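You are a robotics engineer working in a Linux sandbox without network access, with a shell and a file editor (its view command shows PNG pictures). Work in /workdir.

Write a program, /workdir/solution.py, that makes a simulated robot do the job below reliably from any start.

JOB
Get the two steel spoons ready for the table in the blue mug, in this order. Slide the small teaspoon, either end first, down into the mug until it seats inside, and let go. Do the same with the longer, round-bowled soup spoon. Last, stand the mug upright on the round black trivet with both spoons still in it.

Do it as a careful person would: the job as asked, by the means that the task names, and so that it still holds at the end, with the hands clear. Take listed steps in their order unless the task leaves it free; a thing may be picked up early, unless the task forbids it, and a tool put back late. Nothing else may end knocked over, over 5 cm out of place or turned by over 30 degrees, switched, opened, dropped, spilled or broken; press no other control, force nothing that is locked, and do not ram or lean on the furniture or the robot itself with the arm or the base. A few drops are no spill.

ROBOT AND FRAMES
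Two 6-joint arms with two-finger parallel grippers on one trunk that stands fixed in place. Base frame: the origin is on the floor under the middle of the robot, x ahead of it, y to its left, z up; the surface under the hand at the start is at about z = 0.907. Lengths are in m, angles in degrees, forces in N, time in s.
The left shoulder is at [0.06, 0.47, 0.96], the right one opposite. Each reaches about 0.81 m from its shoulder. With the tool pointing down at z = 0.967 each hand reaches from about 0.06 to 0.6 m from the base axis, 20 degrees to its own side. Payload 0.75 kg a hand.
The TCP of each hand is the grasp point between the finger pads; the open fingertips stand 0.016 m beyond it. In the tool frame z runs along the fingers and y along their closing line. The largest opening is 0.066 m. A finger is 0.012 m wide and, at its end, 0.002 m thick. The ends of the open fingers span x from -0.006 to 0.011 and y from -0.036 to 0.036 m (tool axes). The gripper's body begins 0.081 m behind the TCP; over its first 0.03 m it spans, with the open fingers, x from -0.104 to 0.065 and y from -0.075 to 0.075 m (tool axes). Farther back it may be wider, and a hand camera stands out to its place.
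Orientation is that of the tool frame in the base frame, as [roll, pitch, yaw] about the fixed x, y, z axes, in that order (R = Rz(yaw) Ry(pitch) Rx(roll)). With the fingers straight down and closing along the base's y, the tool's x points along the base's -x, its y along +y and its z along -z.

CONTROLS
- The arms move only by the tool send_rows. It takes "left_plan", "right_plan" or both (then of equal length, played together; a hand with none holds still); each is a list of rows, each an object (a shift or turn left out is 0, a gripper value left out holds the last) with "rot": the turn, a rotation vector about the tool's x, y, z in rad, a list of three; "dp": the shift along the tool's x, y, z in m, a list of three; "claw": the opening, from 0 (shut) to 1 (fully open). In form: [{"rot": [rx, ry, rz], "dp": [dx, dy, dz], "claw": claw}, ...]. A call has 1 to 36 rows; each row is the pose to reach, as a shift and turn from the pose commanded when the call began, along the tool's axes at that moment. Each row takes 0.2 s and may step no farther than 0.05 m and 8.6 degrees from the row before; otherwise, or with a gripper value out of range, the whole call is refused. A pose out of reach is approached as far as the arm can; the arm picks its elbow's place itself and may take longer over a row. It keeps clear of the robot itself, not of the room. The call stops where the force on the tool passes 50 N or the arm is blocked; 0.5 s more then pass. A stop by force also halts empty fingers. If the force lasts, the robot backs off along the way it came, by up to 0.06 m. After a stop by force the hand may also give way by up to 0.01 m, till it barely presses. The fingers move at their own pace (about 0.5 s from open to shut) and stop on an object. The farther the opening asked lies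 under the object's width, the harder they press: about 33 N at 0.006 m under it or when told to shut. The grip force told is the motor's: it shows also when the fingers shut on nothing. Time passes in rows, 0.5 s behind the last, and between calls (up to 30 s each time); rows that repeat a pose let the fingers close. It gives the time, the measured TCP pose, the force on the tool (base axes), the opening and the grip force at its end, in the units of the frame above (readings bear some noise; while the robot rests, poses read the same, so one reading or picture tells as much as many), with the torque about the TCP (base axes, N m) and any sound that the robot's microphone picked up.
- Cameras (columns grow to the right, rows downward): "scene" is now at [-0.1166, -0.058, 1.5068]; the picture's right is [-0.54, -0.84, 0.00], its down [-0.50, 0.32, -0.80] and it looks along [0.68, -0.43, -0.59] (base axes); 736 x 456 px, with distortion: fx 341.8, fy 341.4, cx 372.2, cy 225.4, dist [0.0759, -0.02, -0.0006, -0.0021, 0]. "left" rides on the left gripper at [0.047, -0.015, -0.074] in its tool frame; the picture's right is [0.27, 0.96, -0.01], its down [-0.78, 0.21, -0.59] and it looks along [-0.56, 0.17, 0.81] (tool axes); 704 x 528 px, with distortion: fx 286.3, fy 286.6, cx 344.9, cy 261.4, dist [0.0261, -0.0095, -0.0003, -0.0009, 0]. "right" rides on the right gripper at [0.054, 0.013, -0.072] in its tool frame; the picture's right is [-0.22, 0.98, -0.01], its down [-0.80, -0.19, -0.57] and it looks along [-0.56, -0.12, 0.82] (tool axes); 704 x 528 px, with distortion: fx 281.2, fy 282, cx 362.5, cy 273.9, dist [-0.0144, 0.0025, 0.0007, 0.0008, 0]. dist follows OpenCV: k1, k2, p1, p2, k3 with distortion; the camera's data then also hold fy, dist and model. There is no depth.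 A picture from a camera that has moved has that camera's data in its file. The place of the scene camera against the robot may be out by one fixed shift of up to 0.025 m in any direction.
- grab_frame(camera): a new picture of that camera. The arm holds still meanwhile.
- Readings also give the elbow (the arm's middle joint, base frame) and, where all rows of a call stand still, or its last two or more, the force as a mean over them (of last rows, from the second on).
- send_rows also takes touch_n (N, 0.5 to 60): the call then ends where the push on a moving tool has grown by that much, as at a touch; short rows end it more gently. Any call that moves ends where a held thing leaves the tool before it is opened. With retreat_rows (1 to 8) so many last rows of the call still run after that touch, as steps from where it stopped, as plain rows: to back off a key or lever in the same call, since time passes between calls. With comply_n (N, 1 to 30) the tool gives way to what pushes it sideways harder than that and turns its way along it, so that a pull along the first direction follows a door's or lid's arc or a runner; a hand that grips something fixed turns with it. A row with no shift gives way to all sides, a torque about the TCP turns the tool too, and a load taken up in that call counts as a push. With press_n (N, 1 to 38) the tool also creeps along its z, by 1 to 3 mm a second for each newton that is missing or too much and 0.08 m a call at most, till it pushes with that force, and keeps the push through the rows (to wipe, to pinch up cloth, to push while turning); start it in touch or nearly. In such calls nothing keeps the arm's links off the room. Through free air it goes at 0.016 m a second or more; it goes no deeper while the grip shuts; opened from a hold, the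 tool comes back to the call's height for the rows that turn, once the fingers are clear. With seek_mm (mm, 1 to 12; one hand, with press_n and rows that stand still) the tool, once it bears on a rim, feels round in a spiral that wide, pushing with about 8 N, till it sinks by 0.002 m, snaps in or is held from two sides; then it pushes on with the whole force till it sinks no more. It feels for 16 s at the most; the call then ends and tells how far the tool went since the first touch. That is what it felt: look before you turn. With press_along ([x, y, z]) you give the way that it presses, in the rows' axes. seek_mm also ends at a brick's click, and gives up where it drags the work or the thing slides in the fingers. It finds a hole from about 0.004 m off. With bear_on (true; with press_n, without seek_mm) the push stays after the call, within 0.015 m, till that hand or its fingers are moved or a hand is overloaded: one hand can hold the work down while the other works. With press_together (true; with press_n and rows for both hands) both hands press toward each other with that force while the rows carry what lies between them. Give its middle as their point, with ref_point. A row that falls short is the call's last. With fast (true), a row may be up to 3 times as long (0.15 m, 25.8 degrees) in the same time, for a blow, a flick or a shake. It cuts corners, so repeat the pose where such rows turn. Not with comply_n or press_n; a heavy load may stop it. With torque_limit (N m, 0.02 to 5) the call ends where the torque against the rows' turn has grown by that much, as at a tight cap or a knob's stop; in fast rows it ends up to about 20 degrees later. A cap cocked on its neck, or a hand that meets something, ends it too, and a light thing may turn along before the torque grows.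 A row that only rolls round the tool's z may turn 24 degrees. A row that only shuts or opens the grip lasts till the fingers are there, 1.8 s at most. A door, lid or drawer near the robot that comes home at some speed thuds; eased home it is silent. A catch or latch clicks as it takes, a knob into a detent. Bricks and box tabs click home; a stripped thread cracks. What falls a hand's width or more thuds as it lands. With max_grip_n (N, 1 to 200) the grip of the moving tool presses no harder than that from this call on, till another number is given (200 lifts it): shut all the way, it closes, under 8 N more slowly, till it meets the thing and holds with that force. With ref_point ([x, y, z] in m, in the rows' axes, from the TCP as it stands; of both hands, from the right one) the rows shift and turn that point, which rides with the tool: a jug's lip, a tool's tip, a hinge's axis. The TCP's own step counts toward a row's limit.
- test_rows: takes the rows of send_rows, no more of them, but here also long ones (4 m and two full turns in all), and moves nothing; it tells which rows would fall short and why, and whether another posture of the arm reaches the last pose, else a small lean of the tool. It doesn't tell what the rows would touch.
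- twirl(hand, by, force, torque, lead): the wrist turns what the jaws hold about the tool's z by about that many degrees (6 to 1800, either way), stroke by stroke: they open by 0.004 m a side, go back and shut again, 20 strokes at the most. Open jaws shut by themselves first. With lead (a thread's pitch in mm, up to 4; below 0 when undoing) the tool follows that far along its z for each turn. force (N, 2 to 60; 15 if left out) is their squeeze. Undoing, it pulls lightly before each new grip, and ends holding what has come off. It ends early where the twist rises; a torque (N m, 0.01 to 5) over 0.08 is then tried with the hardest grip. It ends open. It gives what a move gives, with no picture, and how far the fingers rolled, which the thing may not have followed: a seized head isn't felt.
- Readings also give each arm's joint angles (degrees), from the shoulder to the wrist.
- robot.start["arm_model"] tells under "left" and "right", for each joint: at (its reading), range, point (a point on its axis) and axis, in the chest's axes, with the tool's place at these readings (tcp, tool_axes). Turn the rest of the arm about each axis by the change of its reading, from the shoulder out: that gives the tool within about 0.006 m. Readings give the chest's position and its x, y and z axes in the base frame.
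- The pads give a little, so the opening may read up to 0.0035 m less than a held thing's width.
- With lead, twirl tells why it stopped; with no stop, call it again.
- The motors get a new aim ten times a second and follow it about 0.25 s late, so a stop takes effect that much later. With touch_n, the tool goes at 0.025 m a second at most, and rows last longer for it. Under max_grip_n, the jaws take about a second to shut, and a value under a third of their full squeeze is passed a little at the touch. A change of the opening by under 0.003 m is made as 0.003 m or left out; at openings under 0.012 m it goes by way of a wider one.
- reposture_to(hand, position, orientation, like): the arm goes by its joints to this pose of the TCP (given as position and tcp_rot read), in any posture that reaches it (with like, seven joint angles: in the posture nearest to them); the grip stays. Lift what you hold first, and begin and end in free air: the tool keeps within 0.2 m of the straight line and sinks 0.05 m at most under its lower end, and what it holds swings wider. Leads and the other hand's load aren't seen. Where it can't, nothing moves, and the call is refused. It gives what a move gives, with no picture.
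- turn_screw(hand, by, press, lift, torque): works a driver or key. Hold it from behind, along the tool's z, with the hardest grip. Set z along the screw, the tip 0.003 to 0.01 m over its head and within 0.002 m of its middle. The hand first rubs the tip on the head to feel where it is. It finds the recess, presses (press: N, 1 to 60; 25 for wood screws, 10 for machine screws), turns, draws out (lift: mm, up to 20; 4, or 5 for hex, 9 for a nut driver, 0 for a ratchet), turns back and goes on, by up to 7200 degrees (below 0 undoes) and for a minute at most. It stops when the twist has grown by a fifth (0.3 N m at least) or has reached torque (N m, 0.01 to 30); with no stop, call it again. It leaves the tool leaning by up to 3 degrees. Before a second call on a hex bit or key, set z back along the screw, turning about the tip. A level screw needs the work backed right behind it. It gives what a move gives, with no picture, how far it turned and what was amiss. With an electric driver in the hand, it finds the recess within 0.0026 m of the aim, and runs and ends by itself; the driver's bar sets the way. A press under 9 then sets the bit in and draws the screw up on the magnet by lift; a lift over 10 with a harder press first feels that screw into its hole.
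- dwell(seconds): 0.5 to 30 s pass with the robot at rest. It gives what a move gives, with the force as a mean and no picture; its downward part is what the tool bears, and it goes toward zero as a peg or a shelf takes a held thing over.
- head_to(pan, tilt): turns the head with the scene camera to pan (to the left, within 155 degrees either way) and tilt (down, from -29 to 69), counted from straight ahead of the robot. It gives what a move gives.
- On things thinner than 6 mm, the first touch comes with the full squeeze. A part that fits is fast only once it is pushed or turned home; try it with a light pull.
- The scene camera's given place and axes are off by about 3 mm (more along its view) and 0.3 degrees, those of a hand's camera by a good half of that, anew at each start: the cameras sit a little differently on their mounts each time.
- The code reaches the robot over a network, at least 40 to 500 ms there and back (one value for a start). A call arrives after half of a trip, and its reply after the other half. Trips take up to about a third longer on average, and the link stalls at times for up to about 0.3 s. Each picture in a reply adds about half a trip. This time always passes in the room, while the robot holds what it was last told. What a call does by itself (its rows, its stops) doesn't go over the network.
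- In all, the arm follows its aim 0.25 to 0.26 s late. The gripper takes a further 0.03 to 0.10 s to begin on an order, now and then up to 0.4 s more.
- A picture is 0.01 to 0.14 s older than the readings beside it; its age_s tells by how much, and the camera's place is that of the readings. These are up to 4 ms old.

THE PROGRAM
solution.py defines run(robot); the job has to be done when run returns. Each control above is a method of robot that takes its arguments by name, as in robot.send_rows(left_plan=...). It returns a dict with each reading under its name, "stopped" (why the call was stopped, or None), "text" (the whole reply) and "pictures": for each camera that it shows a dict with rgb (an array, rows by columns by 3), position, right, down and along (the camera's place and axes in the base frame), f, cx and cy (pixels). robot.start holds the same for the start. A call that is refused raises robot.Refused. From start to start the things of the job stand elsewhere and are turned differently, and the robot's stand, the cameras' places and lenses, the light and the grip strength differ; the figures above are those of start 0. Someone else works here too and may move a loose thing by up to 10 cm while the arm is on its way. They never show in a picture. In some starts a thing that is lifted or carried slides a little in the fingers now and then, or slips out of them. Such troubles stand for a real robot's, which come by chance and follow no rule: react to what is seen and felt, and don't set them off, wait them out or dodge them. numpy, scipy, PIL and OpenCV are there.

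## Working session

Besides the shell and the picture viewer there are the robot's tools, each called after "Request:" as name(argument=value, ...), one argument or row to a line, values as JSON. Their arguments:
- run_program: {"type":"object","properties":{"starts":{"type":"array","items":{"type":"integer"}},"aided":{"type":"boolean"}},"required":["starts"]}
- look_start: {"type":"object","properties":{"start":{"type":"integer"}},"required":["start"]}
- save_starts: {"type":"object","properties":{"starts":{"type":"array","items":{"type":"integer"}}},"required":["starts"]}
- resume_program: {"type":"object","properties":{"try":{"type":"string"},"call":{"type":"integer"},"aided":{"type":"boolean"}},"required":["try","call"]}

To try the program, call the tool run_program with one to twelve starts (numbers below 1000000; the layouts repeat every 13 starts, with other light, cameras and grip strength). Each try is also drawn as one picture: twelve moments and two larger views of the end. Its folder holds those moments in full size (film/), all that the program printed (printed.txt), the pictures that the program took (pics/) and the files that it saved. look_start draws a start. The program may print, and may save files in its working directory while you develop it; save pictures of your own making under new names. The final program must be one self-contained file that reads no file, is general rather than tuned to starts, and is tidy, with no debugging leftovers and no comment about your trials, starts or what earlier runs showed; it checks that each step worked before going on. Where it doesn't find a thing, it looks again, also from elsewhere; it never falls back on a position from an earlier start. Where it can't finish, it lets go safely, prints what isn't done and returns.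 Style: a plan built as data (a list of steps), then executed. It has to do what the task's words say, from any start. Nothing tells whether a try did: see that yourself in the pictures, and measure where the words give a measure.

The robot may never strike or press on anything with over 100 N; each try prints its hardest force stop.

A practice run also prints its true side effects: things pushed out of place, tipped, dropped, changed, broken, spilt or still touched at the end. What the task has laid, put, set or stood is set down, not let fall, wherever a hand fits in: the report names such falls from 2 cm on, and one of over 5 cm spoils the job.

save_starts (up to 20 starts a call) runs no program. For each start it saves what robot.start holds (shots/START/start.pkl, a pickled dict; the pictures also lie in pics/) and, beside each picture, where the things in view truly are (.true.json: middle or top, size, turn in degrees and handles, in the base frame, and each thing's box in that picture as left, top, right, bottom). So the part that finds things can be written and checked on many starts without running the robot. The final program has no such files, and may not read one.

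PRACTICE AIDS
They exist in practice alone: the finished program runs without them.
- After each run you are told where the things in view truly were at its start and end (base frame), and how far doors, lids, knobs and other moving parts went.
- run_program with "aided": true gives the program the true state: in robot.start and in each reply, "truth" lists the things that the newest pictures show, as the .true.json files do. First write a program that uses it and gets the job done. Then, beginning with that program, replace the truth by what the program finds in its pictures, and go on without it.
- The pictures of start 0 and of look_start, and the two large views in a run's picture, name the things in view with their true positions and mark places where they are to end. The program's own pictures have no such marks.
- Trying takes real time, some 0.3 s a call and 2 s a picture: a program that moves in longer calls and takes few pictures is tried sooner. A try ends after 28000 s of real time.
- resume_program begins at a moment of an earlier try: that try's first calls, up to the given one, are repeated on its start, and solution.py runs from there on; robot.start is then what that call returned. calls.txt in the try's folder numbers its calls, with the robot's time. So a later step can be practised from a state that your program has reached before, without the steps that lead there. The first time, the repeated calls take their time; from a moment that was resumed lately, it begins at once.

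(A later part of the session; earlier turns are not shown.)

```bash
cd /workdir; cat src/60_plan.py
```

```text
# ---------------------------------------------------------------------------------------------- choosing poses and ways

# Balls that cover the hand, as x, y, z in tool axes and a radius.
HAND_BALLS = np.array([[0, 0.018, -0.035, 0.017], [0, -0.018, -0.035, 0.017], [0, 0.028, -0.062, 0.026],
                       [0, -0.028, -0.062, 0.026], [0, 0.047, -0.097, 0.03], [0, -0.047, -0.097, 0.03],
                       [-0.076, 0.018, -0.105, 0.03], [-0.076, -0.018, -0.105, 0.03], [0.048, 0, -0.085, 0.026],
                       [0, 0, -0.14, 0.042], [0, 0, -HAND, 0.045]])
OPEN_JAW_BALLS = np.array([[0, 0.03, 0.005, 0.012], [0, -0.03, 0.005, 0.012], [0, 0.05, -0.055, 0.026], [0, -0.05, -0.055, 0.026]])
TOO_COSTLY = 9.0


def pinch(value, easy, tight):
    """A cost that is 0 while the value is easy, 1 where it is tight, and steep beyond that."""
    excess = np.maximum((value - easy) / (tight - easy), 0)
    return excess**2 + 20 * np.maximum(excess - 1, 0)**2


def cylinder_gap(points, top, radius):
    beside, above = length((points - top)[..., :2]) - radius, points[..., 2] - top[2]
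    return np.hypot(np.maximum(beside, 0), np.maximum(above, 0)) + np.minimum(np.maximum(beside, above), 0)


@dataclass
class Scene:
    """What is known of the counter and the things on it.

    `standing` holds the bearing toward which each spoon in the mug leans, and `kept_free` the bearing of the part of
    the rim that the hand needs to carry the mug.
    """
    level: float
    mug: Mug
    trivet: Trivet
    counter: Counter
    lying: dict
    standing: dict
    kept_free: float = None

    def resting(self, point):
        """The spot of the trivet or the counter under a point."""
        on_trivet = length((point - self.trivet.top)[:2]) < self.trivet.radius
        return at_height(point, self.trivet.top[2] if on_trivet else self.level)

    def mug_gap(self, points):
        """Distance to the mug, its handle and the spoons that stand in it."""
        mug = self.mug
        gaps = [cylinder_gap(points, mug.mouth, mug.radius)]
        gaps += [cylinder_gap(points, mug.mouth + out * mug.radius * heading(mug.handle) - 0.006 * UP, 0.009)
                 for out in (1.2, 1.5, 1.8)]
        gaps += [length(points - point) - 0.008 for kind, lean in self.standing.items() for point in standing_handle(mug, kind, lean)[::2]]
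        return np.min(gaps, axis=0)

    def cost(self, hand, joints, more_balls=np.zeros((0, 4)), with_mug=True):
        """How near these joint angles bring the arm to its limits and to things."""
        place, rot = forward(hand, joints)
        balls = np.vstack([HAND_BALLS, more_balls])
        bend, wrist = elbow(hand, joints)[..., None, :], (place - HAND * rot[..., 2])[..., None, :]
        centres = np.concatenate([carried(place, rot, balls[:, :3]), bend + np.arange(4)[:, None] / 4 * (wrist - bend)], axis=-2)
        radii = np.r_[balls[:, 3], [0.045] * 4]
        margin = np.r_[HAND_BALLS[:, 3] / 0.03, np.full(len(more_balls) + 4, 2.0)]
        gaps = np.minimum(centres[..., 2] - self.level, cylinder_gap(centres, self.trivet.top, self.trivet.radius))
        if with_mug:
            gaps = np.minimum(gaps, self.mug_gap(centres))
        return (pinch(np.minimum(joints - JOINT_MIN, JOINT_MAX - joints), 22 * DEG, 5 * DEG).sum(axis=-1)
                + pinch((gaps - radii) / margin, 0.03, 0.01).max(axis=-1)
                + pinch(self.counter.clutter_gap(centres) - radii, 0.07, 0.025).max(axis=-1))

    def pose_cost(self, hand, place, rot, **options):
        return self.cost(hand, backward(hand, place, rot), **options)

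    def spot_cost(self, places, radius):
        """How crowded these spots of the counter are for a thing of this radius, the mug left aside."""
        gaps = [self.counter.clutter_gap(places), places[..., 0] - self.counter.front,
                length((places - self.trivet.top)[..., :2]) - self.trivet.radius]
        gaps += [length((places - spoon.under(share * spoon.length))[..., :2]) - 0.015
                 for spoon in self.lying.values() for share in np.linspace(0.1, 1, 5)]
        return pinch(np.min(gaps, axis=0) - radius, 0.06, 0.015)


def standing_handle(mug, kind, lean):
    """Points on the part of a spoon that stands out of the mug, when it leans toward the bearing `lean`."""
    across, depth = 1.6 * mug.radius, mug.height - Mug.FLOOR
    inside = np.hypot(across, depth)
    out = np.linspace(0, max(kind.usual_length - inside, 0.02), 7)[:, None] / inside
    return mug.mouth + (mug.radius - Mug.WALL + across * out) * heading(lean)[..., None, :] + depth * out * UP


def route(start, goal, cost):
    """A smooth way between two sets of joint angles, bent so that `cost` stays low along it."""
    share = np.linspace(0, 1, 33)
    waves = np.sin(np.pi * np.outer(share, [1, 2, 3, 4])) / [1, 2, 3, 4]

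    def ways(bends):
        return start + share[:, None] * (goal - start) + waves @ bends.reshape(-1, 4, 6)

    def totals(bends):
        return np.log1p(cost(ways(bends)).mean(axis=1) + 0.15 * (bends**2).sum(axis=1))

    def with_slope(bend):
        values = totals(np.vstack([bend, bend + 1e-4 * np.eye(len(bend))]))
        return values[0], (values[1:] - values[0]) / 1e-4

    guesses = np.random.default_rng(0).standard_normal((150, 24)) * np.linspace(0, 0.4, 150)[:, None]
    way = ways(minimize(with_slope, guesses[totals(guesses).argmin()], jac=True, method="L-BFGS-B", options={"maxfun": 45}).x)[0]
    costs = cost(way)
    if costs.max() > TOO_COSTLY + max(costs[0], costs[-1]):
        raise Trouble("no clear way was found for the arm")
    return way


@dataclass
class SpoonGrip:
    """A hold on a lying spoon's handle, `back` from its tip.

    The tool tilts toward the bowl by `tilt`, is rolled by `roll` (none or half a turn) and comes in turned by
    `skew` against the handle, which the jaws straighten as they shut.
    """
    hand: str
    back: float
    tilt: float
    roll: float
    skew: float

    @property
    def axes(self):
        """The tool's axes in those of the held spoon: x toward the bowl, z out of its face."""
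        return tool_axes(0.0, self.tilt, self.roll)

    def offset(self, spoon):
        """From the spoon's tip to the TCP, in the held spoon's axes."""
        height = FINGERTIP * np.cos(self.tilt) + 0.008 * abs(np.sin(self.tilt))
        ahead = -self.back - (height - spoon.length * spoon.kind.rise(self.back / spoon.length)) * np.tan(self.tilt)
        return np.stack([ahead, np.zeros(np.shape(ahead)), height], axis=-1)

    def on_counter(self, spoon):
        axes = turn("z", spoon.yaw + self.skew)
        return spoon.under(self.back) + rotated(axes, self.offset(spoon) + [self.back, 0, 0]), axes @ self.axes

    def at_mug(self, spoon, mug, lean, slant):
        """The TCP's places high over the mug, just over its mouth and with the spoon seated, and the tool's axes.

        The spoon's handle is `slant` from upright, toward the bearing `lean`.
        """
        axes = turn("z", lean + np.pi) @ turn("y", np.pi / 2 - slant)
        tip_rise = spoon.length * spoon.kind.rise(0)
        to_tcp = rotated(axes, self.offset(spoon) - tip_rise * UP)
        span = (np.tan(slant) * (mug.height - Mug.FLOOR) + tip_rise)[..., None] * heading(lean)
        tips = [mug.mouth + 0.055 * UP - 0.15 * span, mug.mouth + 0.018 * UP - 0.15 * span, mug.foot + Mug.FLOOR * UP - 0.45 * span]
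        return [tip + to_tcp for tip in tips], axes @ self.axes


def hover_over(place, rot, height):
    """The place `height` above a grip, on the way that the hand comes in by."""
    return place + height * (UP - 0.5 * rot[..., 2] * [1, 1, 0])


def cheapest(costs, *choices):
    best = np.argmin(costs)
    return (costs[best], *(choice[best] for choice in choices))


def choose_insertion(scene, spoon, grip):
    """The cost, lean and slant of the best way to put a spoon held like this into the mug."""
    leans, slants = every_mix(np.arange(-180, 180, 10) * DEG, np.array([8, 15, 22]) * DEG)
    places, rot = grip.at_mug(spoon, scene.mug, leans, slants)
    costs = np.max([scene.pose_cost(grip.hand, place, rot) for place in places], axis=0)
    if scene.kept_free is not None:
        costs += np.minimum(pinch(abs(wrapped(leans - scene.kept_free)), 115 * DEG, 75 * DEG), 4)
    return cheapest(costs + 0.3 * pinch(slants, 22 * DEG, 8 * DEG), leans, slants)


def grip_cost(scene, spoon, grip):
    place, rot = grip.on_counter(spoon)
    return np.max([scene.pose_cost(grip.hand, hover_over(place, rot, height), rot) for height in (0, 0.05)], axis=0)


def choose_spoon_grip(scene, spoon):
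    """The cost and grip that serve best to take the spoon and to put it into the mug.

    The grip is where the handle arches clear of the counter, and far enough back to keep the hand out of the mug.
    """
    skews = np.arange(-20, 21, 5) * DEG
    options = []
    for share in np.unique(np.maximum([0.61, 0.67, 0.73], scene.mug.height / spoon.length)):
        for hand, tilt, roll in zip(*every_mix(list(SIDE), np.arange(-10, 41, 10) * DEG, [0, np.pi])):
            grip = SpoonGrip(str(hand), share * spoon.length, tilt, roll, skews)
            cost, grip.skew = cheapest(grip_cost(scene, spoon, grip) + (skews / (12 * DEG))**2, skews)
            cost += pinch(spoon.length * spoon.kind.rise(share), 0.007, 0.0045) + pinch(abs(tilt), 20 * DEG, 40 * DEG) + 0.1 * roll
            options.append((cost + (choose_insertion(scene, spoon, grip)[0] if cost < TOO_COSTLY else TOO_COSTLY), grip))
    return min(options, key=lambda option: option[0])


def choose_fetching_grip(scene, spoon):
    """The cost and grip that serve best just to take the spoon, however it then sits in the hand."""
    options = []
    for hand, share in zip(*every_mix(list(SIDE), [0.45, 0.6])):
        tilts, rolls, skews = every_mix(np.arange(-60, 61, 5) * DEG, [0, np.pi], np.arange(-45, 46, 5) * DEG)
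        costs = grip_cost(scene, spoon, SpoonGrip(str(hand), share * spoon.length, tilts, rolls, skews))
        cost, *angles = cheapest(costs + (skews / (25 * DEG))**2 + pinch(abs(tilts), 25 * DEG, 55 * DEG), tilts, rolls, skews)
        options.append((cost, SpoonGrip(str(hand), share * spoon.length, *angles)))
    return min(options, key=lambda option: option[0])


def choose_lay_down(scene, spoon, grip):
    """The held spoon as it would best lie on the counter to be taken anew."""
    spots = level_grid((scene.counter.front + 0.06, -0.5), (0.65, 0.5), 0.03, scene.level).reshape(-1, 3)
    which, yaws = every_mix(np.arange(len(spots)), spoon.yaw + np.arange(-90, 91, 22.5) * DEG)
    laid = replace(spoon, tip=spots[which] + spoon.length / 2 * heading(yaws), yaw=yaws)
    costs = grip_cost(scene, laid, grip) + 2 * length(laid.middle - spoon.middle) + 0.1 * (yaws - spoon.yaw)**2
    costs += np.min([grip_cost(scene, laid, SpoonGrip(grip.hand, 0.7 * spoon.length, 20 * DEG, roll, 0.0)) for roll in (0, np.pi)], axis=0)
    for point in (laid.tip, laid.middle, laid.under(spoon.length)):
        costs += scene.spot_cost(point, 0.02) + pinch(scene.mug_gap(point), 0.09, 0.04)
    _, tip, yaw = cheapest(costs, laid.tip, yaws)
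    return replace(spoon, tip=tip, yaw=yaw)


@dataclass
class MugGrip:
    """A hold on the mug's rim, on the left (`side` 1) or right (-1) as seen along the tool's `azimuth`."""
    hand: str
    azimuth: float
    tilt: float
    side: float

    def pose(self, mug, swing=0.0):
        """The tool's pose on the mug, when both are turned by `swing`."""
        azimuth, tilt, side = self.azimuth + swing, np.asarray(self.tilt)[..., None], np.asarray(self.side)[..., None]
        depth = np.interp(tilt, np.array([30, 45, 55]) * DEG, [0.02, 0.016, 0.012])
        rot = tool_axes(azimuth, self.tilt)
        tips = (mug.mouth + side * (mug.radius - Mug.WALL / 2) * heading(azimuth + np.pi / 2)
                + depth * (0.65 * np.tan(tilt) * heading(azimuth) - UP))
        return tips - FINGERTIP * rot[..., 2], rot


def choose_set_down(scene, grip, feet, extra_costs):
    """The cost, foot place and swing of the best way to set the held mug down at one of these places."""
    which, swings = every_mix(np.arange(len(feet)), np.arange(-120, 121, 10) * DEG)
    mug, feet = scene.mug, feet[which]
    place, rot = grip.pose(replace(mug, foot=feet), swings)
    handles = feet + 1.7 * mug.radius * heading(mug.handle + swings) + mug.height / 2 * UP
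    costs = (scene.pose_cost(grip.hand, place + 0.025 * UP, rot, with_mug=False) + extra_costs[which]
             + pinch(scene.counter.clutter_gap(handles), 0.06, 0.02) + 0.2 * swings**2)
    return cheapest(costs, feet, swings)


def choose_mug_grip(scene, hand, feet, extra_costs):
    """The cost and grip that serve best to take the mug and to set it down at one of these places."""
    grips = MugGrip(hand, *every_mix(np.arange(-120, 121, 8) * DEG, np.array([20, 30, 38, 45, 50, 55]) * DEG, [-1, 1]))
    place, rot = grips.pose(scene.mug)
    costs = np.max([scene.pose_cost(hand, hover_over(place, rot, height), rot) for height in (0, 0.045)], axis=0)
    costs += pinch(grips.tilt, 38 * DEG, 55 * DEG)
    for taken in [scene.mug.handle, *scene.standing.values()]:
        costs += pinch(abs(wrapped(grips.azimuth + grips.side * np.pi / 2 - taken)), 80 * DEG, 42 * DEG)
    options = []
    for k in np.argsort(costs)[:80]:
        grip = MugGrip(hand, grips.azimuth[k], grips.tilt[k], grips.side[k])
        options.append((costs[k] + choose_set_down(scene, grip, feet, extra_costs)[0], grip))
    return min(options, key=lambda option: option[0])


def trivet_places(scene):
    """Places for the mug's foot, from the trivet's middle a little toward the nearer arm, and what each costs."""
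    middle, short = scene.trivet.top, np.arange(5) * 0.005
    return middle + short[:, None] * heading(bearing(shoulder(nearer_hand(middle)) - middle)), (short / 0.011)**2


def rim_to_keep_free(scene):
    """The bearing of the part of the rim by which the mug is best carried to the trivet."""
    _, grip = choose_mug_grip(scene, nearer_hand(scene.trivet.top), *trivet_places(scene))
    return grip.azimuth + grip.side * 110 * DEG


def handy_places(scene):
    """Free places of the counter where the mug would be easy to reach for both arms, and what each costs."""
    spots = level_grid((scene.counter.front + 0.07, -0.16), (0.62, 0.16), 0.02, scene.level).reshape(-1, 3)
    costs = scene.spot_cost(spots, 1.6 * scene.mug.radius) + 2 * length(spots - scene.mug.foot)
    for hand in SIDE:
        costs += pinch(length((spots - shoulder(hand))[:, :2]), 0.56, 0.68)
    best = np.argsort(costs)[:8]
    return spots[best], costs[best]


def looking(hand, swing, reach, height, target, aside=0.0, roll=0.0):
    """Joint angles with the wrist held high and the hand's camera looking past the fingers at the target."""
    wrist = shoulder(hand) + reach * heading(swing) + height * UP
    line = unit(target - wrist)
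    rot = tool_axes(bearing(line) + aside, np.arccos(-line[2]), roll) @ turn("y", 12 * DEG)
    return backward(hand, wrist + HAND * rot[:, 2], rot)
```

```bash
cd /workdir; cat src/70_job.py
```

```text
# ---------------------------------------------------------------------------------------------- keeping track of things

ROUGH_LEVEL = 0.907

# Poses to look from: the arm's swing, the wrist's reach and height, and the tool's turn aside and roll, in degrees.
LOOKOUTS = [(-35, 0.22, 0.47, 20, 0), (-35, 0.28, 0.45, 0, 70), (0, 0.12, 0.5, -25, 20), (35, 0.2, 0.48, 0, 70),
            (35, 0.28, 0.45, -20, 0), (30, 0.2, 0.47, 0, -70), (0, 0.3, 0.46, 25, -10), (-25, 0.18, 0.48, 0, -70)]


class Observer:
    """The robot as it looks at the scene.

    `sightings` holds each camera's view from its resting pose, and the mug as it shows there.
    """

    def __init__(self, robot):
        self.link = Link(robot)
        self.arms = {hand: Arm(self.link, hand) for hand in SIDE}
        self.cameras = {hand: HandCamera(arm) for hand, arm in self.arms.items()}
        self.head_shift = np.zeros(3)
        self.scene = None
        self.sightings = {}

    def look(self, camera):
        if camera in SIDE:
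            return self.cameras[camera].look()
        view = View(self.link.call("grab_frame", camera=camera)["pictures"][camera])
        view.place += self.head_shift
        return view

    def rest_joints(self, hand):
        """Out of the way, with the camera on the mug."""
        target = self.scene.mug.mouth if self.scene else np.array([0.5, 0.0, ROUGH_LEVEL])
        return looking(hand, -15 * DEG * SIDE[hand], 0.15, 0.47, target)

    def swing_to(self, hand, joints):
        """Go straight to these joint angles, high over the counter."""
        self.arms[hand].follow(np.linspace(self.arms[hand].joints, joints, 40), 0.2)
        self.link.call("dwell", seconds=0.5)

    def face_mug(self):
        """Turn the head till the mug shows, and then toward the mug."""
        for pan in (0, -30, 30):
            self.link.call("head_to", pan=pan, tilt=42)
            view = self.look("scene")
            mug = find_mug(view, Mug(ROUGH_LEVEL * UP))
            if mug:
                self.link.call("head_to", pan=float(bearing(mug.foot - view.place - [0, 0.05, 0]) / DEG), tilt=42)
                return mug
        raise Trouble("the blue mug is not to be seen")

    def look_around(self, hand, target):
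        """Views of the counter from many poses of one arm, which is calibrated by them."""
        views, mirror = [], -SIDE[hand] * DEG
        ahead = bearing(target - shoulder(hand))
        poses = [looking(hand, ahead + swing * mirror, reach, height, target, aside * mirror, roll * mirror)
                 for swing, reach, height, aside, roll in LOOKOUTS]
        for joints in poses + [self.rest_joints(hand)]:
            self.swing_to(hand, joints)
            views.append(self.look(hand))
        self.cameras[hand].calibrate(views)
        return views

    def survey(self):
        """Look from many sides, and find the counter and everything on it."""
        for hand in SIDE:
            self.swing_to(hand, self.rest_joints(hand))
        mug = self.face_mug()
        target = np.array([0.68, mug.foot[1] - 0.1, ROUGH_LEVEL + 0.02])
        views = [view for hand in SIDE for view in self.look_around(hand, target)]
        head = self.look("scene")
        mug = measure_mug(views, find_mug(head, mug) or mug)
        by_head = mug and sighted_mug(head, mug, 0.06)
        if not by_head:
            raise Trouble("the cameras do not agree about the mug")
        self.head_shift += mug.foot - by_head.foot
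        head.place += mug.foot - by_head.foot
        level = mug.foot[2]
        trivets = list(filter(None, (find_trivet(view, level) for view in views[1::2] + [head])))
        if not trivets:
            raise Trouble("the trivet is not to be seen")
        trivet = Trivet(np.median([seen.top for seen in trivets], axis=0), np.median([seen.radius for seen in trivets]))
        spoons = find_spoons(views, level)
        movable = [(mug.foot, 0.1), (trivet.top, trivet.radius + 0.025)]
        movable += [(spoon.middle, spoon.length / 2 + 0.02) for spoon in spoons.values()]
        self.scene = Scene(level, mug, trivet, Counter(views + [head], level, movable), {}, self.scene.standing if self.scene else {})
        keep('survey', self)  #DEV
        for hand in SIDE:
            self.swing_to(hand, self.rest_joints(hand))
        self.observe(spoons.values())

    def observe(self, also_seen=()):
        """With both arms at rest, see where everything is now."""
        scene, self.sightings = self.scene, {}
        views = {camera: self.look(camera) for camera in ("scene", "right", "left")}
        self.trivet_has_moved(views.values())
        mug = scene.mug
        for reach in (0.45, 0.05):
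            sightings = {camera: (view, sighted_mug(view, mug, reach)) for camera, view in views.items()}
            clear = [(view, seen) for view, seen in sightings.values() if seen]
            if not clear:
                return
            mug = replace(mug, foot=scene.resting(clear[0][1].foot))
        mug.handle = 5 * DEG * np.argmax(sum(find_handle(view, seen) for view, seen in clear))
        scene.mug, self.sightings = mug, sightings
        scene.lying = find_spoons(views.values(), scene.level, also_seen)
        for kind, spoon in scene.lying.items():
            if spoon.likeness > 0.72:
                scene.standing.pop(kind, None)
        note('observe', scene.mug, scene.trivet.top, scene.lying.values())  #DEV
        keep('observe', self, {c: s[1] for c, s in self.sightings.items()})  #DEV

    def trivet_has_moved(self, views):
        """Follow the trivet by the first of the views that shows it."""
        scene, known = self.scene, self.scene.trivet.top
        seen = next(filter(None, (find_trivet(view, scene.level, known[:2] - 0.12, known[:2] + 0.12) for view in views)), None)
        if not seen or length(seen.top - known) < 0.018:
            return False
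        scene.trivet.top = seen.top
        note('trivet moved', seen, known)  #DEV
        return True

    def mug_has_moved(self, busy_hand):
        """Follow the mug by the cameras that have stood still since it was observed."""
        shifts = []
        for camera, (_, before) in self.sightings.items():
            seen = camera != busy_hand and before and sighted_mug(self.look(camera), before, 0.13)
            if seen:
                shifts.append(seen.foot - before.foot)
        note('watch', shifts)  #DEV
        shift = min(shifts, key=length, default=np.zeros(3))
        if length(shift) < 0.004:
            return False
        for mug in [self.scene.mug] + [seen for _, seen in self.sightings.values() if seen]:
            mug.foot = mug.foot + shift
        return True

    def mug_from_close_by(self, hand):
        known = self.scene.mug
        seen = sighted_mug(self.look(hand), known, 0.13) or sighted_mug(self.look("scene"), known, 0.13)
        note('follow', seen)  #DEV
        if seen:
            self.scene.mug = seen
        if not seen or length(seen.foot - known.foot) > 0.03:
            raise Trouble("the mug is no longer where it was")
        return seen

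    def spoon_from_close_by(self, hand, spoon):
        seen = refit_spoon(self.look(hand), spoon)
        note('refit', seen)  #DEV
        if seen.likeness < 0.24:
            raise Trouble(f"the {spoon.kind.name} is no longer where it was")
        self.scene.lying[spoon.kind] = seen
        return seen

    def knows_all(self):
        return bool(self.sightings) and all(kind in self.scene.lying or kind in self.scene.standing for kind in SPOONS)

    def mug_is_handy(self):
        return self.mug_is_on_trivet() or length((self.scene.mug.foot - shoulder(nearer_hand(self.scene.trivet.top)))[:2]) < 0.69

    def spoon_is_handy(self, kind):
        return self.spoon_is_in_mug(kind) or choose_spoon_grip(self.scene, self.scene.lying[kind])[0] < 5

    def spoon_is_in_mug(self, kind):
        return bool(self.sightings) and kind in self.scene.standing

    def mug_is_on_trivet(self):
        return bool(self.sightings) and length(self.scene.mug.foot - self.scene.trivet.top) < 0.032
```

```bash
cd /workdir; cat src/80_act.py src/90_run.py
```

```text
# ---------------------------------------------------------------------------------------------- handling things

class Worker(Observer):
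    """The robot as it handles the spoons and the mug."""

    def travel(self, hand, goal, balls=OPEN_JAW_BALLS, extra_cost=lambda joints: 0, speed=0.15):
        arm = self.arms[hand]
        arm.follow(route(arm.joints, goal, lambda joints: self.scene.cost(hand, joints, balls) + extra_cost(joints)), speed)

    def check_hold(self, hand, name):
        if not 0.003 < self.arms[hand].opening < 0.013:
            raise Trouble(f"the {name} is not firmly in the fingers")

    def step_back(self):
        """Take the empty hands up and away to their resting poses, and see how things stand."""
        for hand, arm in sorted(self.arms.items(), key=lambda item: item[1].pose[0][2]):
            if arm.opening < 0.018:
                arm.set_jaws(0.028)
            clear = self.scene.mug.mouth[2] + 0.05 if self.scene.mug_gap(arm.pose[0]) < 0.03 else self.scene.level + 0.07
            if arm.pose[0][2] < clear:
                arm.creep(at_height(arm.pose[0], clear))
            if abs(arm.joints - self.rest_joints(hand)).max() > 5 * DEG:
                self.travel(hand, self.rest_joints(hand), speed=0.2)
            if arm.opening < FULL_OPENING - 0.003:
                arm.set_jaws(FULL_OPENING)
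        self.observe()

    def recover(self):
        """After a mishap, set down on the counter whatever a hand may still hold, and step back."""
        for hand, arm in self.arms.items():
            try:
                if arm.load and isinstance(arm.load[0], Mug):
                    self.set_mug_down(hand, handy_places)
                elif arm.load:
                    self.lay_down(hand)
            except Trouble:
                if arm.load:
                    arm.sink(self.scene.level, np.inf, 0.004, 8)
                    arm.let_go(0.028)
        if self.scene:
            self.step_back()

    # ------------------------------------------------------------------ the spoons

    def pick_up(self, spoon, grip):
        """Feel for the counter on either side of the handle, shut the jaws and lift. Returns the level that was felt."""
        scene, hand, arm = self.scene, grip.hand, self.arms[grip.hand]
        place, rot = grip.on_counter(spoon)
        self.travel(hand, backward(hand, hover_over(place, rot, 0.09), rot))
        spoon = self.spoon_from_close_by(hand, spoon)
        place, rot = grip.on_counter(spoon)
        arm.settle(hover_over(place, rot, 0.04), rot, 0.004)
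        spoon = self.spoon_from_close_by(hand, spoon)
        place, rot = grip.on_counter(spoon)
        arm.set_jaws(0.036)
        arm.settle(place + 0.014 * UP, rot, 0.004)
        if not arm.sink(place[2] - 0.013, place[2] + 0.01):
            raise Trouble(f"the fingers did not find the counter beside the {spoon.kind.name}")
        spoon.tip[2] += arm.pose[0][2] - place[2]
        note('level', arm.pose[0][2] - place[2])  #DEV
        arm.float_up()
        seen = refit_spoon(self.look(hand), spoon)
        note('last', seen)  #DEV
        spoon = seen if seen.likeness > 0.4 else spoon
        arm.set_jaws(0)
        self.check_hold(hand, spoon.kind.name)
        ahead = (arm.pose[0] - grip.on_counter(spoon)[0]) @ heading(spoon.yaw)
        arm.load = spoon, replace(grip, back=grip.back - ahead, skew=0.0)
        del scene.lying[spoon.kind]
        arm.settle(hover_over(*arm.pose, 0.04), rot, 0.01)
        self.check_hold(hand, spoon.kind.name)
        return spoon.tip[2]

    def carry_spoon(self, hand, place, rot):
        """Carry the held spoon to a pose of the tool, low and over the counter."""
        spoon, grip = self.arms[hand].load
        backs = np.linspace(0.1, 0.95, 5)
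        centres = (spoon.length * spoon.kind.solid(np.column_stack([backs, 0 * backs])) - grip.offset(spoon)) @ grip.axes
        balls = np.column_stack([centres, [0.022, 0.016, 0.012, 0.012, 0.012]])

        def exposure(joints):
            middle = carried(*forward(hand, joints), centres[1:2])[..., 0, :]
            near_edge = np.minimum(pinch(middle[..., 0] - self.scene.counter.front, 0.09, 0.0), 5)
            return ((middle[..., 2] - self.scene.level) / 0.2)**2 + 0.3 * near_edge

        self.travel(hand, backward(hand, place, rot), balls, exposure, 0.12)

    def lay_down(self, hand):
        """Lay the held spoon on a free spot of the counter from which it is easy to take."""
        arm = self.arms[hand]
        spoon, grip = arm.load
        place, rot = grip.on_counter(choose_lay_down(self.scene, spoon, grip))
        self.carry_spoon(hand, place + 0.04 * UP, rot)
        arm.settle(place + 0.016 * UP, rot, 0.005)
        arm.sink(place[2] - 0.01, place[2] + 0.012, patience=5)
        arm.float_up()
        arm.let_go(0.036)

    def bring_spoon_near(self, kind):
        cost, grip = choose_fetching_grip(self.scene, self.scene.lying[kind])
        note('fetch', cost, grip)  #DEV
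        if cost > 2 * TOO_COSTLY:
            raise Trouble(f"the {kind.name} is out of reach")
        self.pick_up(self.scene.lying[kind], grip)
        self.lay_down(grip.hand)
        self.step_back()

    def hold_over_mug(self, hand):
        """Bring the held spoon's bowl just over the mug's mouth. Returns its lean and the tool's pose that seats it."""
        spoon, grip = self.arms[hand].load
        for _ in range(4):
            cost, lean, slant = choose_insertion(self.scene, spoon, grip)
            note('insertion', cost, lean / DEG, slant / DEG)  #DEV
            if cost > 2 * TOO_COSTLY:
                raise Trouble(f"the mug cannot be reached with the {spoon.kind.name} as it is held")
            (high, over, seated), rot = grip.at_mug(spoon, self.scene.mug, lean, slant)
            self.carry_spoon(hand, high, rot)
            self.check_hold(hand, spoon.kind.name)
            if self.mug_has_moved(hand):
                continue
            self.arms[hand].settle(over, rot, 0.003)
            self.check_hold(hand, spoon.kind.name)
            keep('over', self, spoon, grip, lean, slant); self.dev = spoon, grip, lean, slant  #DEV
            if not self.mug_has_moved(hand):
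                return lean, seated, rot
        raise Trouble("the mug does not keep still")

    def put_in_mug(self, kind):
        scene, before = self.scene, self.sightings.values()
        scene.kept_free = rim_to_keep_free(scene)
        spoon = scene.lying[kind]
        cost, grip = choose_spoon_grip(scene, spoon)
        note('grip', cost, grip)  #DEV
        if cost > 1.5 * TOO_COSTLY:
            raise Trouble(f"no grip gets the {kind.name} from where it lies into the mug")
        arm, by_own_camera = self.arms[grip.hand], self.sightings[grip.hand][1]
        felt_level = self.pick_up(spoon, grip)
        scene.mug.foot = (by_own_camera or scene.mug).foot + (felt_level - scene.level) * UP
        lean, seated, rot = self.hold_over_mug(grip.hand)
        arm.creep(seated + 0.012 * UP, rot, 0.016)
        arm.sink(seated[2] - 0.001, seated[2] + 0.015, patience=5)
        note("seated", arm.pose[0] - seated); keep('seated', self, *self.dev)  #DEV
        arm.let_go(0.022)
        scene.standing[kind] = lean
        arm.creep(arm.pose[0] - 0.05 * rot[:, 2] + 0.035 * UP, rot)
        self.step_back()
        self.check_seated(spoon, before)

    def check_seated(self, spoon, before):
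        """See that the spoon's handle now stands out of the mug, or else that the spoon lies nowhere around it."""
        kind = spoon.kind
        clearness, lean = find_new_handle(before, self.sightings.values(), 0.85 * spoon.length - self.scene.mug.height + 0.003)
        note('handle', clearness, lean / DEG)  #DEV
        if clearness < 0.22:
            if kind not in self.scene.lying:
                self.survey()
            if kind in self.scene.lying:
                self.scene.standing.pop(kind, None)
        if kind not in self.scene.standing:
            raise Trouble(f"the {kind.name} did not stay in the mug")
        if clearness >= 0.22 and abs(wrapped(lean - self.scene.standing[kind])) < 45 * DEG:
            self.scene.standing[kind] = lean

    # ------------------------------------------------------------------ the mug

    def take_mug(self, hand, places):
        """Pinch the mug's rim with a grip that also serves to set it down at one of these places."""
        arm = self.arms[hand]
        cost, grip = choose_mug_grip(self.scene, hand, *places(self.scene))
        note('mug grip', cost, grip)  #DEV
        if cost > 2 * TOO_COSTLY:
            raise Trouble("the mug cannot be taken where it stands")
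        place, rot = grip.pose(self.scene.mug)
        self.travel(hand, backward(hand, hover_over(place, rot, 0.09), rot))
        place, rot = grip.pose(self.mug_from_close_by(hand))
        arm.settle(hover_over(place, rot, 0.035), rot, 0.003, tries=2)
        place, rot = grip.pose(self.mug_from_close_by(hand))
        arm.set_jaws(0.028)
        arm.settle(hover_over(place, rot, 0.03), rot, 0.003)
        arm.creep(place, rot, 0.016)
        arm.settle(place, rot, 0.003, tries=2)
        keep('rim', self, grip)  #DEV
        if length(arm.pose[0] - place) > 0.008:
            raise Trouble("the fingers did not get down over the mug's rim")
        arm.set_jaws(0)
        self.check_hold(hand, "mug")
        arm.load = self.scene.mug, grip

    def carry_mug(self, hand, goal, swing):
        """Carry the held mug upright to above a place, low over the counter and the trivet."""
        scene, arm = self.scene, self.arms[hand]
        mug, grip = arm.load
        swung = wrapped(bearing(arm.pose[1][:, 1]) - np.pi / 2 - grip.azimuth)
        start = mug.foot + arm.pose[0] - grip.pose(mug, swung)[0]
        for share in np.linspace(0, 1, int(max(length(goal - start) / 0.03, abs(swing - swung) / (12 * DEG))) + 2):
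            foot = start + share * (goal - start)
            to_trivet = length((foot - scene.trivet.top)[:2]) - scene.trivet.radius - mug.radius
            foot[2] = scene.level + 0.028 + np.interp(to_trivet, [0.03, 0.06], [Trivet.HEIGHT, 0])
            place, rot = grip.pose(replace(mug, foot=foot), swung + share * (swing - swung))
            arm.settle(place, rot, 0.009 if share < 1 else 0.005, 0.06)
            if arm.opening < 0.002:
                arm.load = None
                raise Trouble("the mug has slipped out of the fingers")

    def set_mug_down(self, hand, places):
        """Stand the held mug at the best of these places."""
        scene, arm = self.scene, self.arms[hand]
        mug, grip = arm.load
        for _ in range(3):
            _, foot, swing = choose_set_down(scene, grip, *places(scene))
            self.carry_mug(hand, foot, swing)
            keep('above', self, grip)  #DEV
            if not self.trivet_has_moved(self.look(camera) for camera in ("scene", *SIDE) if camera != hand):
                break
        place, rot = grip.pose(replace(mug, foot=foot), swing)
        arm.sink(place[2] - 0.025, place[2] + 0.018, 0.004, 5)
        note("down", arm.pose[0] - place); keep('down', self, grip)  #DEV
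        arm.let_go(0.028)
        scene.mug = replace(mug, foot=foot, handle=mug.handle + swing)
        scene.standing = {kind: lean + swing for kind, lean in scene.standing.items()}
        arm.creep(hover_over(*arm.pose, 0.035), step=0.008)
        arm.settle(hover_over(place, rot, 0.1), rot, 0.01)

    def move_mug(self, hand, places):
        self.take_mug(hand, places)
        self.set_mug_down(hand, places)
        self.step_back()

    def bring_mug_near(self):
        self.move_mug(nearer_hand(self.scene.mug.foot), handy_places)

    def stand_mug_on_trivet(self):
        self.move_mug(nearer_hand(self.scene.trivet.top), trivet_places)


# ---------------------------------------------------------------------------------------------- the plan

@dataclass
class Step:
    """A goal with its check, the action that reaches it and the tries left. Some steps only ease the ones after them."""
    goal: str
    is_done: callable
    action: callable
    about: tuple = ()
    tries: int = 6
    needed: bool = True


def build_plan():
    plan = [Step("find the mug, the trivet and both spoons", Worker.knows_all, Worker.survey),
            Step("bring the mug within easy reach", Worker.mug_is_handy, Worker.bring_mug_near, needed=False)]
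    for kind in SPOONS:
        plan += [Step(f"lay the {kind.name} ready to hand", Worker.spoon_is_handy, Worker.bring_spoon_near, (kind,), needed=False),
                 Step(f"seat the {kind.name} in the mug", Worker.spoon_is_in_mug, Worker.put_in_mug, (kind,), tries=8)]
    return plan + [Step("stand the mug on the trivet", Worker.mug_is_on_trivet, Worker.stand_mug_on_trivet)]


def execute(plan, worker):
    """Keep trying the first step that is not done, till all are or a needed one has no tries left."""
    while True:
        step = next((step for step in plan if (step.needed or step.tries) and not step.is_done(worker, *step.about)), None)
        if not step or not step.tries:
            return
        step.tries -= 1
        note('STEP', step.goal)  #DEV
        try:
            step.action(worker, *step.about)
        except Trouble as trouble:
            print(f"While trying to {step.goal}: {trouble}")
            note('TROUBLE', trouble)  #DEV
            worker.recover()


def run(robot):
    plan, worker = build_plan(), Worker(robot)
    try:
        execute(plan, worker)
    except Trouble as trouble:
        print(f"Stopping: {trouble}")
    undone = [step.goal for step in plan if step.needed and not step.is_done(worker, *step.about)]
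    print("Not done: " + "; ".join(undone) if undone else "Both spoons are in the mug, and the mug stands on the trivet.")
```

```bash
cd /workdir; cat src/30_view.py src/40_mug.py
```

```text
# ---------------------------------------------------------------------------------------------- pictures

class View:
    """A picture with its camera's lens, place and axes, and a mask of what the robot's fingers leave free."""

    def __init__(self, picture):
        self.rgb = np.asarray(picture["rgb"])
        self.place = np.array(picture["position"], float)
        self.axes = np.column_stack([picture["right"], picture["down"], picture["along"]])
        self.focal = np.array([picture["f"], picture.get("fy", picture["f"])], float)
        self.middle = np.array([picture["cx"], picture["cy"]], float)
        self.distortion = np.array(picture.get("dist", np.zeros(5)), float)
        self.free = np.ones(self.rgb.shape[:2], np.uint8)

    @property
    def grey(self):
        return self.rgb.mean(axis=2, dtype=np.float32)

    def pixels(self, points):
        """Where points show in the picture; those behind the camera land far outside it."""
        local = (points - self.place) @ self.axes
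        x, y = np.moveaxis(np.clip(local[..., :2] / np.maximum(local[..., 2:], 1e-6), -20, 20), -1, 0)
        k1, k2, p1, p2, k3 = self.distortion
        square = np.minimum(x * x + y * y, 3.5)
        radial = 1 + square * (k1 + square * (k2 + square * k3)) + 2 * (p1 * y + p2 * x)
        return np.stack([x * radial + p2 * square, y * radial + p1 * square], axis=-1) * self.focal + self.middle

    def local_rays(self, pixels):
        """Unit rays through pixels, in the camera's own axes."""
        lens = np.array([[self.focal[0], 0, self.middle[0]], [0, self.focal[1], self.middle[1]], [0, 0, 1]])
        flat = cv2.undistortPoints(np.array(pixels, float).reshape(-1, 1, 2), lens, self.distortion)[:, 0]
        return unit(np.column_stack([flat, np.ones(len(flat))]))

    def on_level(self, pixels, z):
        """The points at height z that show at these pixels."""
        rays = self.local_rays(pixels) @ self.axes.T
        return self.place + rays * ((z - self.place[2]) / np.minimum(rays[:, 2:], -1e-3))

    def at(self, image, points):
        """The values of an image of this view where the points show."""
        return sampled(image, self.pixels(points))

    def sees(self, points):
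        return self.at(self.free, points) > 0.99

    def pixel_size(self, point):
        return length(point - self.place) / self.focal[0]


def sampled(image, pixels):
    """Interpolated values of an image at an array of pixels; zero outside it."""
    flat = pixels.reshape(-1, 2).astype(np.float32)
    rows = np.resize(flat, (len(flat) // 1024 + 1, 1024, 2))
    values = cv2.remap(np.asarray(image, np.float32), rows, None, cv2.INTER_LINEAR)
    return values.reshape((-1,) + image.shape[2:])[:len(flat)].reshape(pixels.shape[:-1] + image.shape[2:])


def blurred(image, sigma):
    return cv2.GaussianBlur(image.astype(np.float32), (0, 0), sigma)


def disc(radius):
    size = 2 * int(round(radius)) + 1
    return cv2.getStructuringElement(cv2.MORPH_ELLIPSE, (size, size))


def level_grid(low, high, cell, z):
    """Points of a level grid between two corners, indexed by x, then y."""
    x, y = np.meshgrid(np.arange(low[0], high[0], cell), np.arange(low[1], high[1], cell), indexing="ij")
    return np.stack([x, y, np.full(x.shape, z)], axis=-1)


class HandCamera:
    """The camera on an arm's gripper."""

    FINGER_HULL = np.array([[0.008, -0.001, 0.018], [-0.007, -0.001, 0.018], [0.008, 0.004, 0.018], [0.026, -0.001, -0.045],
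                            [-0.03, -0.001, -0.066], [0.028, 0.03, -0.045], [0.028, 0.12, -0.045], [-0.03, 0.12, -0.066]])

    def __init__(self, arm):
        self.arm = arm
        view = View(arm.link.robot.start["pictures"][arm.hand])
        place, rot = arm.read_pose()
        self.mount_place, self.mount_axes = (view.place - place) @ rot, rot.T @ view.axes

    def pose(self, joints):
        place, rot = forward(self.arm.hand, joints)
        return place + rot @ self.mount_place, rot @ self.mount_axes

    def look(self):
        return self.view_of(self.arm.link.call("grab_frame", camera=self.arm.hand)["pictures"][self.arm.hand])

    def view_of(self, picture):
        view = View(picture)
        rot = view.axes @ self.mount_axes.T
        place = view.place - rot @ self.mount_place
        view.read_joints = backward(self.arm.hand, place, rot)
        for side in (-1, 1):
            hull = (self.FINGER_HULL + [0, self.arm.opening / 2, 0]) * [1, side, 1]
            cv2.fillConvexPoly(view.free, cv2.convexHull(view.pixels(place + hull @ rot.T).astype(np.int32)), 0)
        view.place, view.axes = self.pose(view.read_joints + self.arm.offsets)
        return view

    def calibrate(self, views):
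        """Find the joints' offsets with which the rays to features seen in two views meet, and correct the views."""
        first, second, rays_first, rays_second = shared_features(views)
        if len(set(zip(first, second))) < len(views):
            raise Trouble(f"the {self.arm.hand} camera's pictures have too little in common to calibrate the arm")
        read = np.array([view.read_joints for view in views])
        read_places = forward(self.arm.hand, read)[0]
        usual_offsets = np.array([1.0, 1.0, 1.0, 3.0, 2.0, 4.0]) * DEG
        usual_play = np.r_[[0.0015] * 3, [0.2 * DEG] * 3]

        def poses(unknowns):
            places, axes = self.pose(read + unknowns[:6] * usual_offsets)
            play = unknowns[6:].reshape(-1, 6) * usual_play
            return places + play[:, :3], Rotation.from_rotvec(play[:, 3:]).as_matrix() @ axes

        def misfit(unknowns, noise):
            places, axes = poses(unknowns)
            base = unit(places[second] - places[first])
            ray_a, ray_b = rotated(axes[first], rays_first), rotated(axes[second], rays_second)
            across_a, across_b = np.cross(base, ray_a), np.cross(base, ray_b)
            gap = (across_a * ray_b).sum(axis=1) / np.hypot(length(across_a), length(across_b)) / noise
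            tcp_error = forward(self.arm.hand, read + unknowns[:6] * usual_offsets)[0] - read_places
            return np.r_[tempered(gap), unknowns, tcp_error.mean(axis=0) / 0.003]

        unknowns = np.zeros(6 + 6 * len(views))
        for noise in (0.03, 0.01, 0.003):
            unknowns = least_squares(misfit, unknowns, args=(noise,), max_nfev=12).x
        self.arm.offsets = unknowns[:6] * usual_offsets
        for view, place, axes in zip(views, *poses(unknowns)):
            view.place, view.axes = place, axes


def tempered(misfit):
    """Misfits scaled so that least squares gives little weight to those well over one."""
    return np.sign(misfit) * np.sqrt(np.log1p(misfit**2))


def shared_features(views):
    """Features matched between pairs of views: both views' numbers and both local rays of each."""
    sift, matcher = cv2.SIFT_create(1200, contrastThreshold=0.02, enable_precise_upscale=True), cv2.BFMatcher()
    found = []
    for view in views:
        evened = (255 * (view.grey / 255)**0.7).astype(np.uint8)
        spots, marks = sift.detectAndCompute(evened, cv2.erode(view.free, disc(6)))
        found.append((view.local_rays([spot.pt for spot in spots]), np.sqrt(marks)) if len(spots) > 10 else None)
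    rows = [np.zeros((0, 8))]
    for i, j in combinations([k for k, features in enumerate(found) if features], 2):
        pairs = [(best.queryIdx, best.trainIdx) for best, other in matcher.knnMatch(found[i][1], found[j][1], k=2)
                 if best.distance < 0.78 * other.distance]
        if len(pairs) < 12:
            continue
        ray_a, ray_b = found[i][0][[a for a, _ in pairs]], found[j][0][[b for _, b in pairs]]
        _, agree = cv2.findEssentialMat(ray_a[:, :2] / ray_a[:, 2:], ray_b[:, :2] / ray_b[:, 2:], np.eye(3),
                                        cv2.RANSAC, 0.999, 0.005)
        if agree is not None and agree.sum() >= 12:
            rows.append(np.column_stack([np.full(len(pairs), i), np.full(len(pairs), j), ray_a, ray_b])[agree[:, 0] > 0])
    rows = np.vstack(rows)
    return rows[:, 0].astype(int), rows[:, 1].astype(int), rows[:, 2:5], rows[:, 5:]


# ---------------------------------------------------------------------------------------------- finding the mug

WORK_LOW, WORK_HIGH = np.array([0.18, -0.85]), np.array([0.92, 0.85])


@dataclass
class Mug:
    foot: np.ndarray
    radius: float = 0.039
    height: float = 0.096
    handle: float = None

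    WALL = 0.006
    FLOOR = 0.007

    @property
    def mouth(self):
        return self.foot + self.height * UP


def blueness(view):
    """From 0 to 1: how much each pixel looks like blue glaze."""
    red, _, blue = cv2.split(blurred(view.rgb, 0.8))
    return np.clip(((blue - red) / (blue + red + 15) - 0.12) / 0.3, 0, 1)


def seen_mean(values, seen, unseen=0.0):
    """The mean along the last axis of what is seen; it goes toward `unseen` where hardly anything is."""
    prior = 0.05 * values.shape[-1]
    return ((values * seen).sum(axis=-1) + prior * unseen) / (seen.sum(axis=-1) + prior)


def find_mug(view, like, low=WORK_LOW, high=WORK_HIGH):
    """The mug between two corners, as a blue wall under a pale mouth; `like` gives its size and level."""
    feet = level_grid(low, high, 0.008, like.foot[2]).reshape(-1, 1, 3)
    facing = bearing(view.place - feet)
    angles, levels = every_mix(np.linspace(-1, 1, 7), np.linspace(0.15, 0.88, 5))
    wall = feet + like.radius * heading(facing + angles) + (like.height * levels)[:, None] * UP
    mouth = feet + like.height * UP + 0.7 * like.radius * heading(np.arange(10) * np.pi / 5)
    angles, levels = every_mix([-np.pi / 2, np.pi / 2], np.linspace(0.1, 0.9, 5))
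    beside = feet + 1.3 * like.radius * heading(facing + angles) + (like.height * levels)[:, None] * UP
    blue = blueness(view)
    in_wall, in_mouth, in_beside = (seen_mean(view.at(blue, part), view.sees(part), unseen)
                                    for part, unseen in ((wall, 0), (mouth, 0.3), (beside, 0.3)))
    score = in_wall - in_mouth - 0.5 * in_beside
    if score.max() < 0.4:
        return None
    return replace(like, foot=feet[score.argmax(), 0])


def mug_outline(mug, view):
    """Points on the rim, the flanks and the foot as the view shows them, with the outline's direction at each."""
    to_camera = view.place - mug.foot
    facing, half = bearing(to_camera), np.arccos(min(mug.radius / length(to_camera[:2]), 1))
    round_rim = np.arange(40) * np.pi / 20
    flanks, levels = every_mix([-1, 1], np.linspace(0.15, 0.85, 8))
    round_foot = facing + half * np.linspace(-0.75, 0.75, 12)
    points = np.vstack([mug.mouth - 0.001 * UP + (mug.radius - 0.0005) * heading(round_rim),
                        mug.foot + mug.radius * heading(facing + flanks * half) + (mug.height * levels)[:, None] * UP,
                        mug.foot + 0.004 * UP + (mug.radius - 0.001) * heading(round_foot)])
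    along = np.vstack([heading(round_rim + np.pi / 2), flanks[:, None] * UP, heading(round_foot + np.pi / 2)])
    return points, along, np.arange(len(points)) < len(round_rim)


def mug_edges(mug, view, reach):
    """The picture's edge nearest to each outline point: its pixel, its normal and whether there is one."""
    points, along, on_rim = mug_outline(mug, view)
    pixels = view.pixels(points)
    normals = unit(view.pixels(points + 0.001 * along) - pixels)[:, ::-1] * [-1, 1]
    span = max(reach / view.pixel_size(mug.mouth), 2.5)
    steps = np.arange(-span, span + 0.1, 0.25)
    across = pixels[:, None] + steps[:, None] * normals[:, None]
    colours = sampled(view.rgb, across)
    profile = np.where(on_rim[:, None], colours[..., 0], colours[..., 2] - colours[..., 0])
    drop = -4 * ndimage.gaussian_filter1d(profile, 3, axis=1, order=1, mode="nearest")
    best = (drop * (1 - 0.4 * (steps / span)**2)).argmax(axis=1)
    rows = np.arange(len(points))
    return across[rows, best], normals, (drop[rows, best] > 2.5) & (sampled(view.free, across).min(axis=1) > 0.99)


def fit_mug(views, mug, level_doubt=0.0001, size_doubt=0.0001, within=0.002):
    """The mug whose outline best matches the views, or None if too little of it does."""
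    first = np.r_[mug.foot, mug.radius, mug.height]
    doubt = np.array([0.03, 0.03, level_doubt, size_doubt / 2, size_doubt])

    def shaped(unknowns):
        values = first + unknowns * doubt
        return replace(mug, foot=values[:3], radius=values[3], height=values[4])

    def gaps(unknowns, edges):
        return np.concatenate([((view.pixels(mug_outline(shaped(unknowns), view)[0]) - pixels) * normals).sum(axis=1)[found]
                               * min(view.pixel_size(mug.mouth), 0.0015)
                               for view, (pixels, normals, found) in zip(views, edges)])

    unknowns = np.zeros(5)
    for reach in (0.016, 0.01, 0.006, 0.004):
        edges = [mug_edges(shaped(unknowns), view, reach) for view in views]
        unknowns = least_squares(lambda x: np.r_[tempered(gaps(x, edges) / (reach / 3)), 0.7 * x], unknowns, max_nfev=8).x
    matching = abs(gaps(unknowns, edges)) < within
    return shaped(unknowns) if matching.sum() >= 24 and matching.mean() > 0.55 else None


def sighted_mug(view, known, reach, size_doubt=0.0001):
    """The mug as one view shows it within `reach` of where it was known to be, or None."""
    rough = find_mug(view, known, known.foot[:2] - reach, known.foot[:2] + reach)
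    return rough and fit_mug([view], rough, size_doubt=size_doubt)


def measure_mug(views, rough):
    """The mug's place, level and size as many views show it together, or None if they hardly do."""
    sightings = [(view, sighted_mug(view, rough, 0.06, 0.008)) for view in views]
    feet = [seen.foot for _, seen in sightings if seen]
    if len(feet) < 4:
        return None
    mug = replace(rough, foot=np.median(feet, axis=0))
    agreeing = [view for view, seen in sightings if seen and length(seen.foot - mug.foot) < 0.03]
    return fit_mug(agreeing, mug, 0.012, 0.008, 0.004) if len(agreeing) >= 4 else None


def find_handle(view, mug):
    """How well each of 72 directions of the mug's handle explains the blue beside the mug's body."""
    arc = np.linspace(-1.1, 1.1, 11)
    points = (mug.foot + heading(np.arange(72) * 5 * DEG)[:, None] * (mug.radius * (1 + 0.83 * np.cos(arc)))[:, None]
              + (mug.height * (0.55 + 0.33 * np.sin(arc)))[:, None] * UP)
    beside = view.free.copy()
    body = mug_outline(replace(mug, radius=mug.radius + 0.004), view)[0]
    cv2.fillConvexPoly(beside, cv2.convexHull(view.pixels(body).astype(np.int32)), 0)
    red, _, blue = cv2.split(blurred(view.rgb, 0.8))
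    tint = view.at((blue - red) / (blue + red + 15), points)
    shown = view.at(beside, points) > 0.99
    if not shown.any():
        return np.zeros(72)
    return (np.clip((tint - np.median(tint[shown]) - 0.1) / 0.1, -1, 1) * shown).sum(axis=1)


def find_new_handle(before, after, rise):
    """How clearly, and toward which bearing, a spoon's handle has come to stand out of the mug by `rise`.

    `before` and `after` pair each of the same cameras' views with the mug as it shows there.
    """
    leans, sways, slants = every_mix(np.arange(90) * 4 * DEG, np.arange(-45, 46, 9) * DEG, np.arange(14, 42, 3) * DEG)
    shafts = np.linspace(rise - 0.045, rise, 16)[:, None] * (UP + np.tan(slants)[:, None] * heading(leans + sways))[:, None]

    def streaks(view, mug, aside=0.0):
        pixels = view.pixels(mug.mouth + (mug.radius - Mug.WALL) * heading(leans)[:, None] + shafts)
        across = unit(pixels[:, -1:] - pixels[:, :1])[..., ::-1] * [-1, 1] / view.pixel_size(mug.mouth)
        light = blurred(np.log(view.grey + 8), 0.8)
        left, middle, right = (sampled(light, pixels + (aside + side) * across) for side in (-0.008, 0, 0.008))
        return np.clip((abs(2 * middle - left - right) - abs(left - right)) / 0.3, 0, 1)

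    gains = [(streaks(*new) - np.max([streaks(*old, aside) for aside in (-0.002, 0, 0.002)], axis=0)).mean(axis=1)
             for old, new in zip(before, after) if old[1] and new[1]]
    gain = np.mean(gains or [0 * leans], axis=0)
    return gain.max(), wrapped(leans[gain.argmax()])
```

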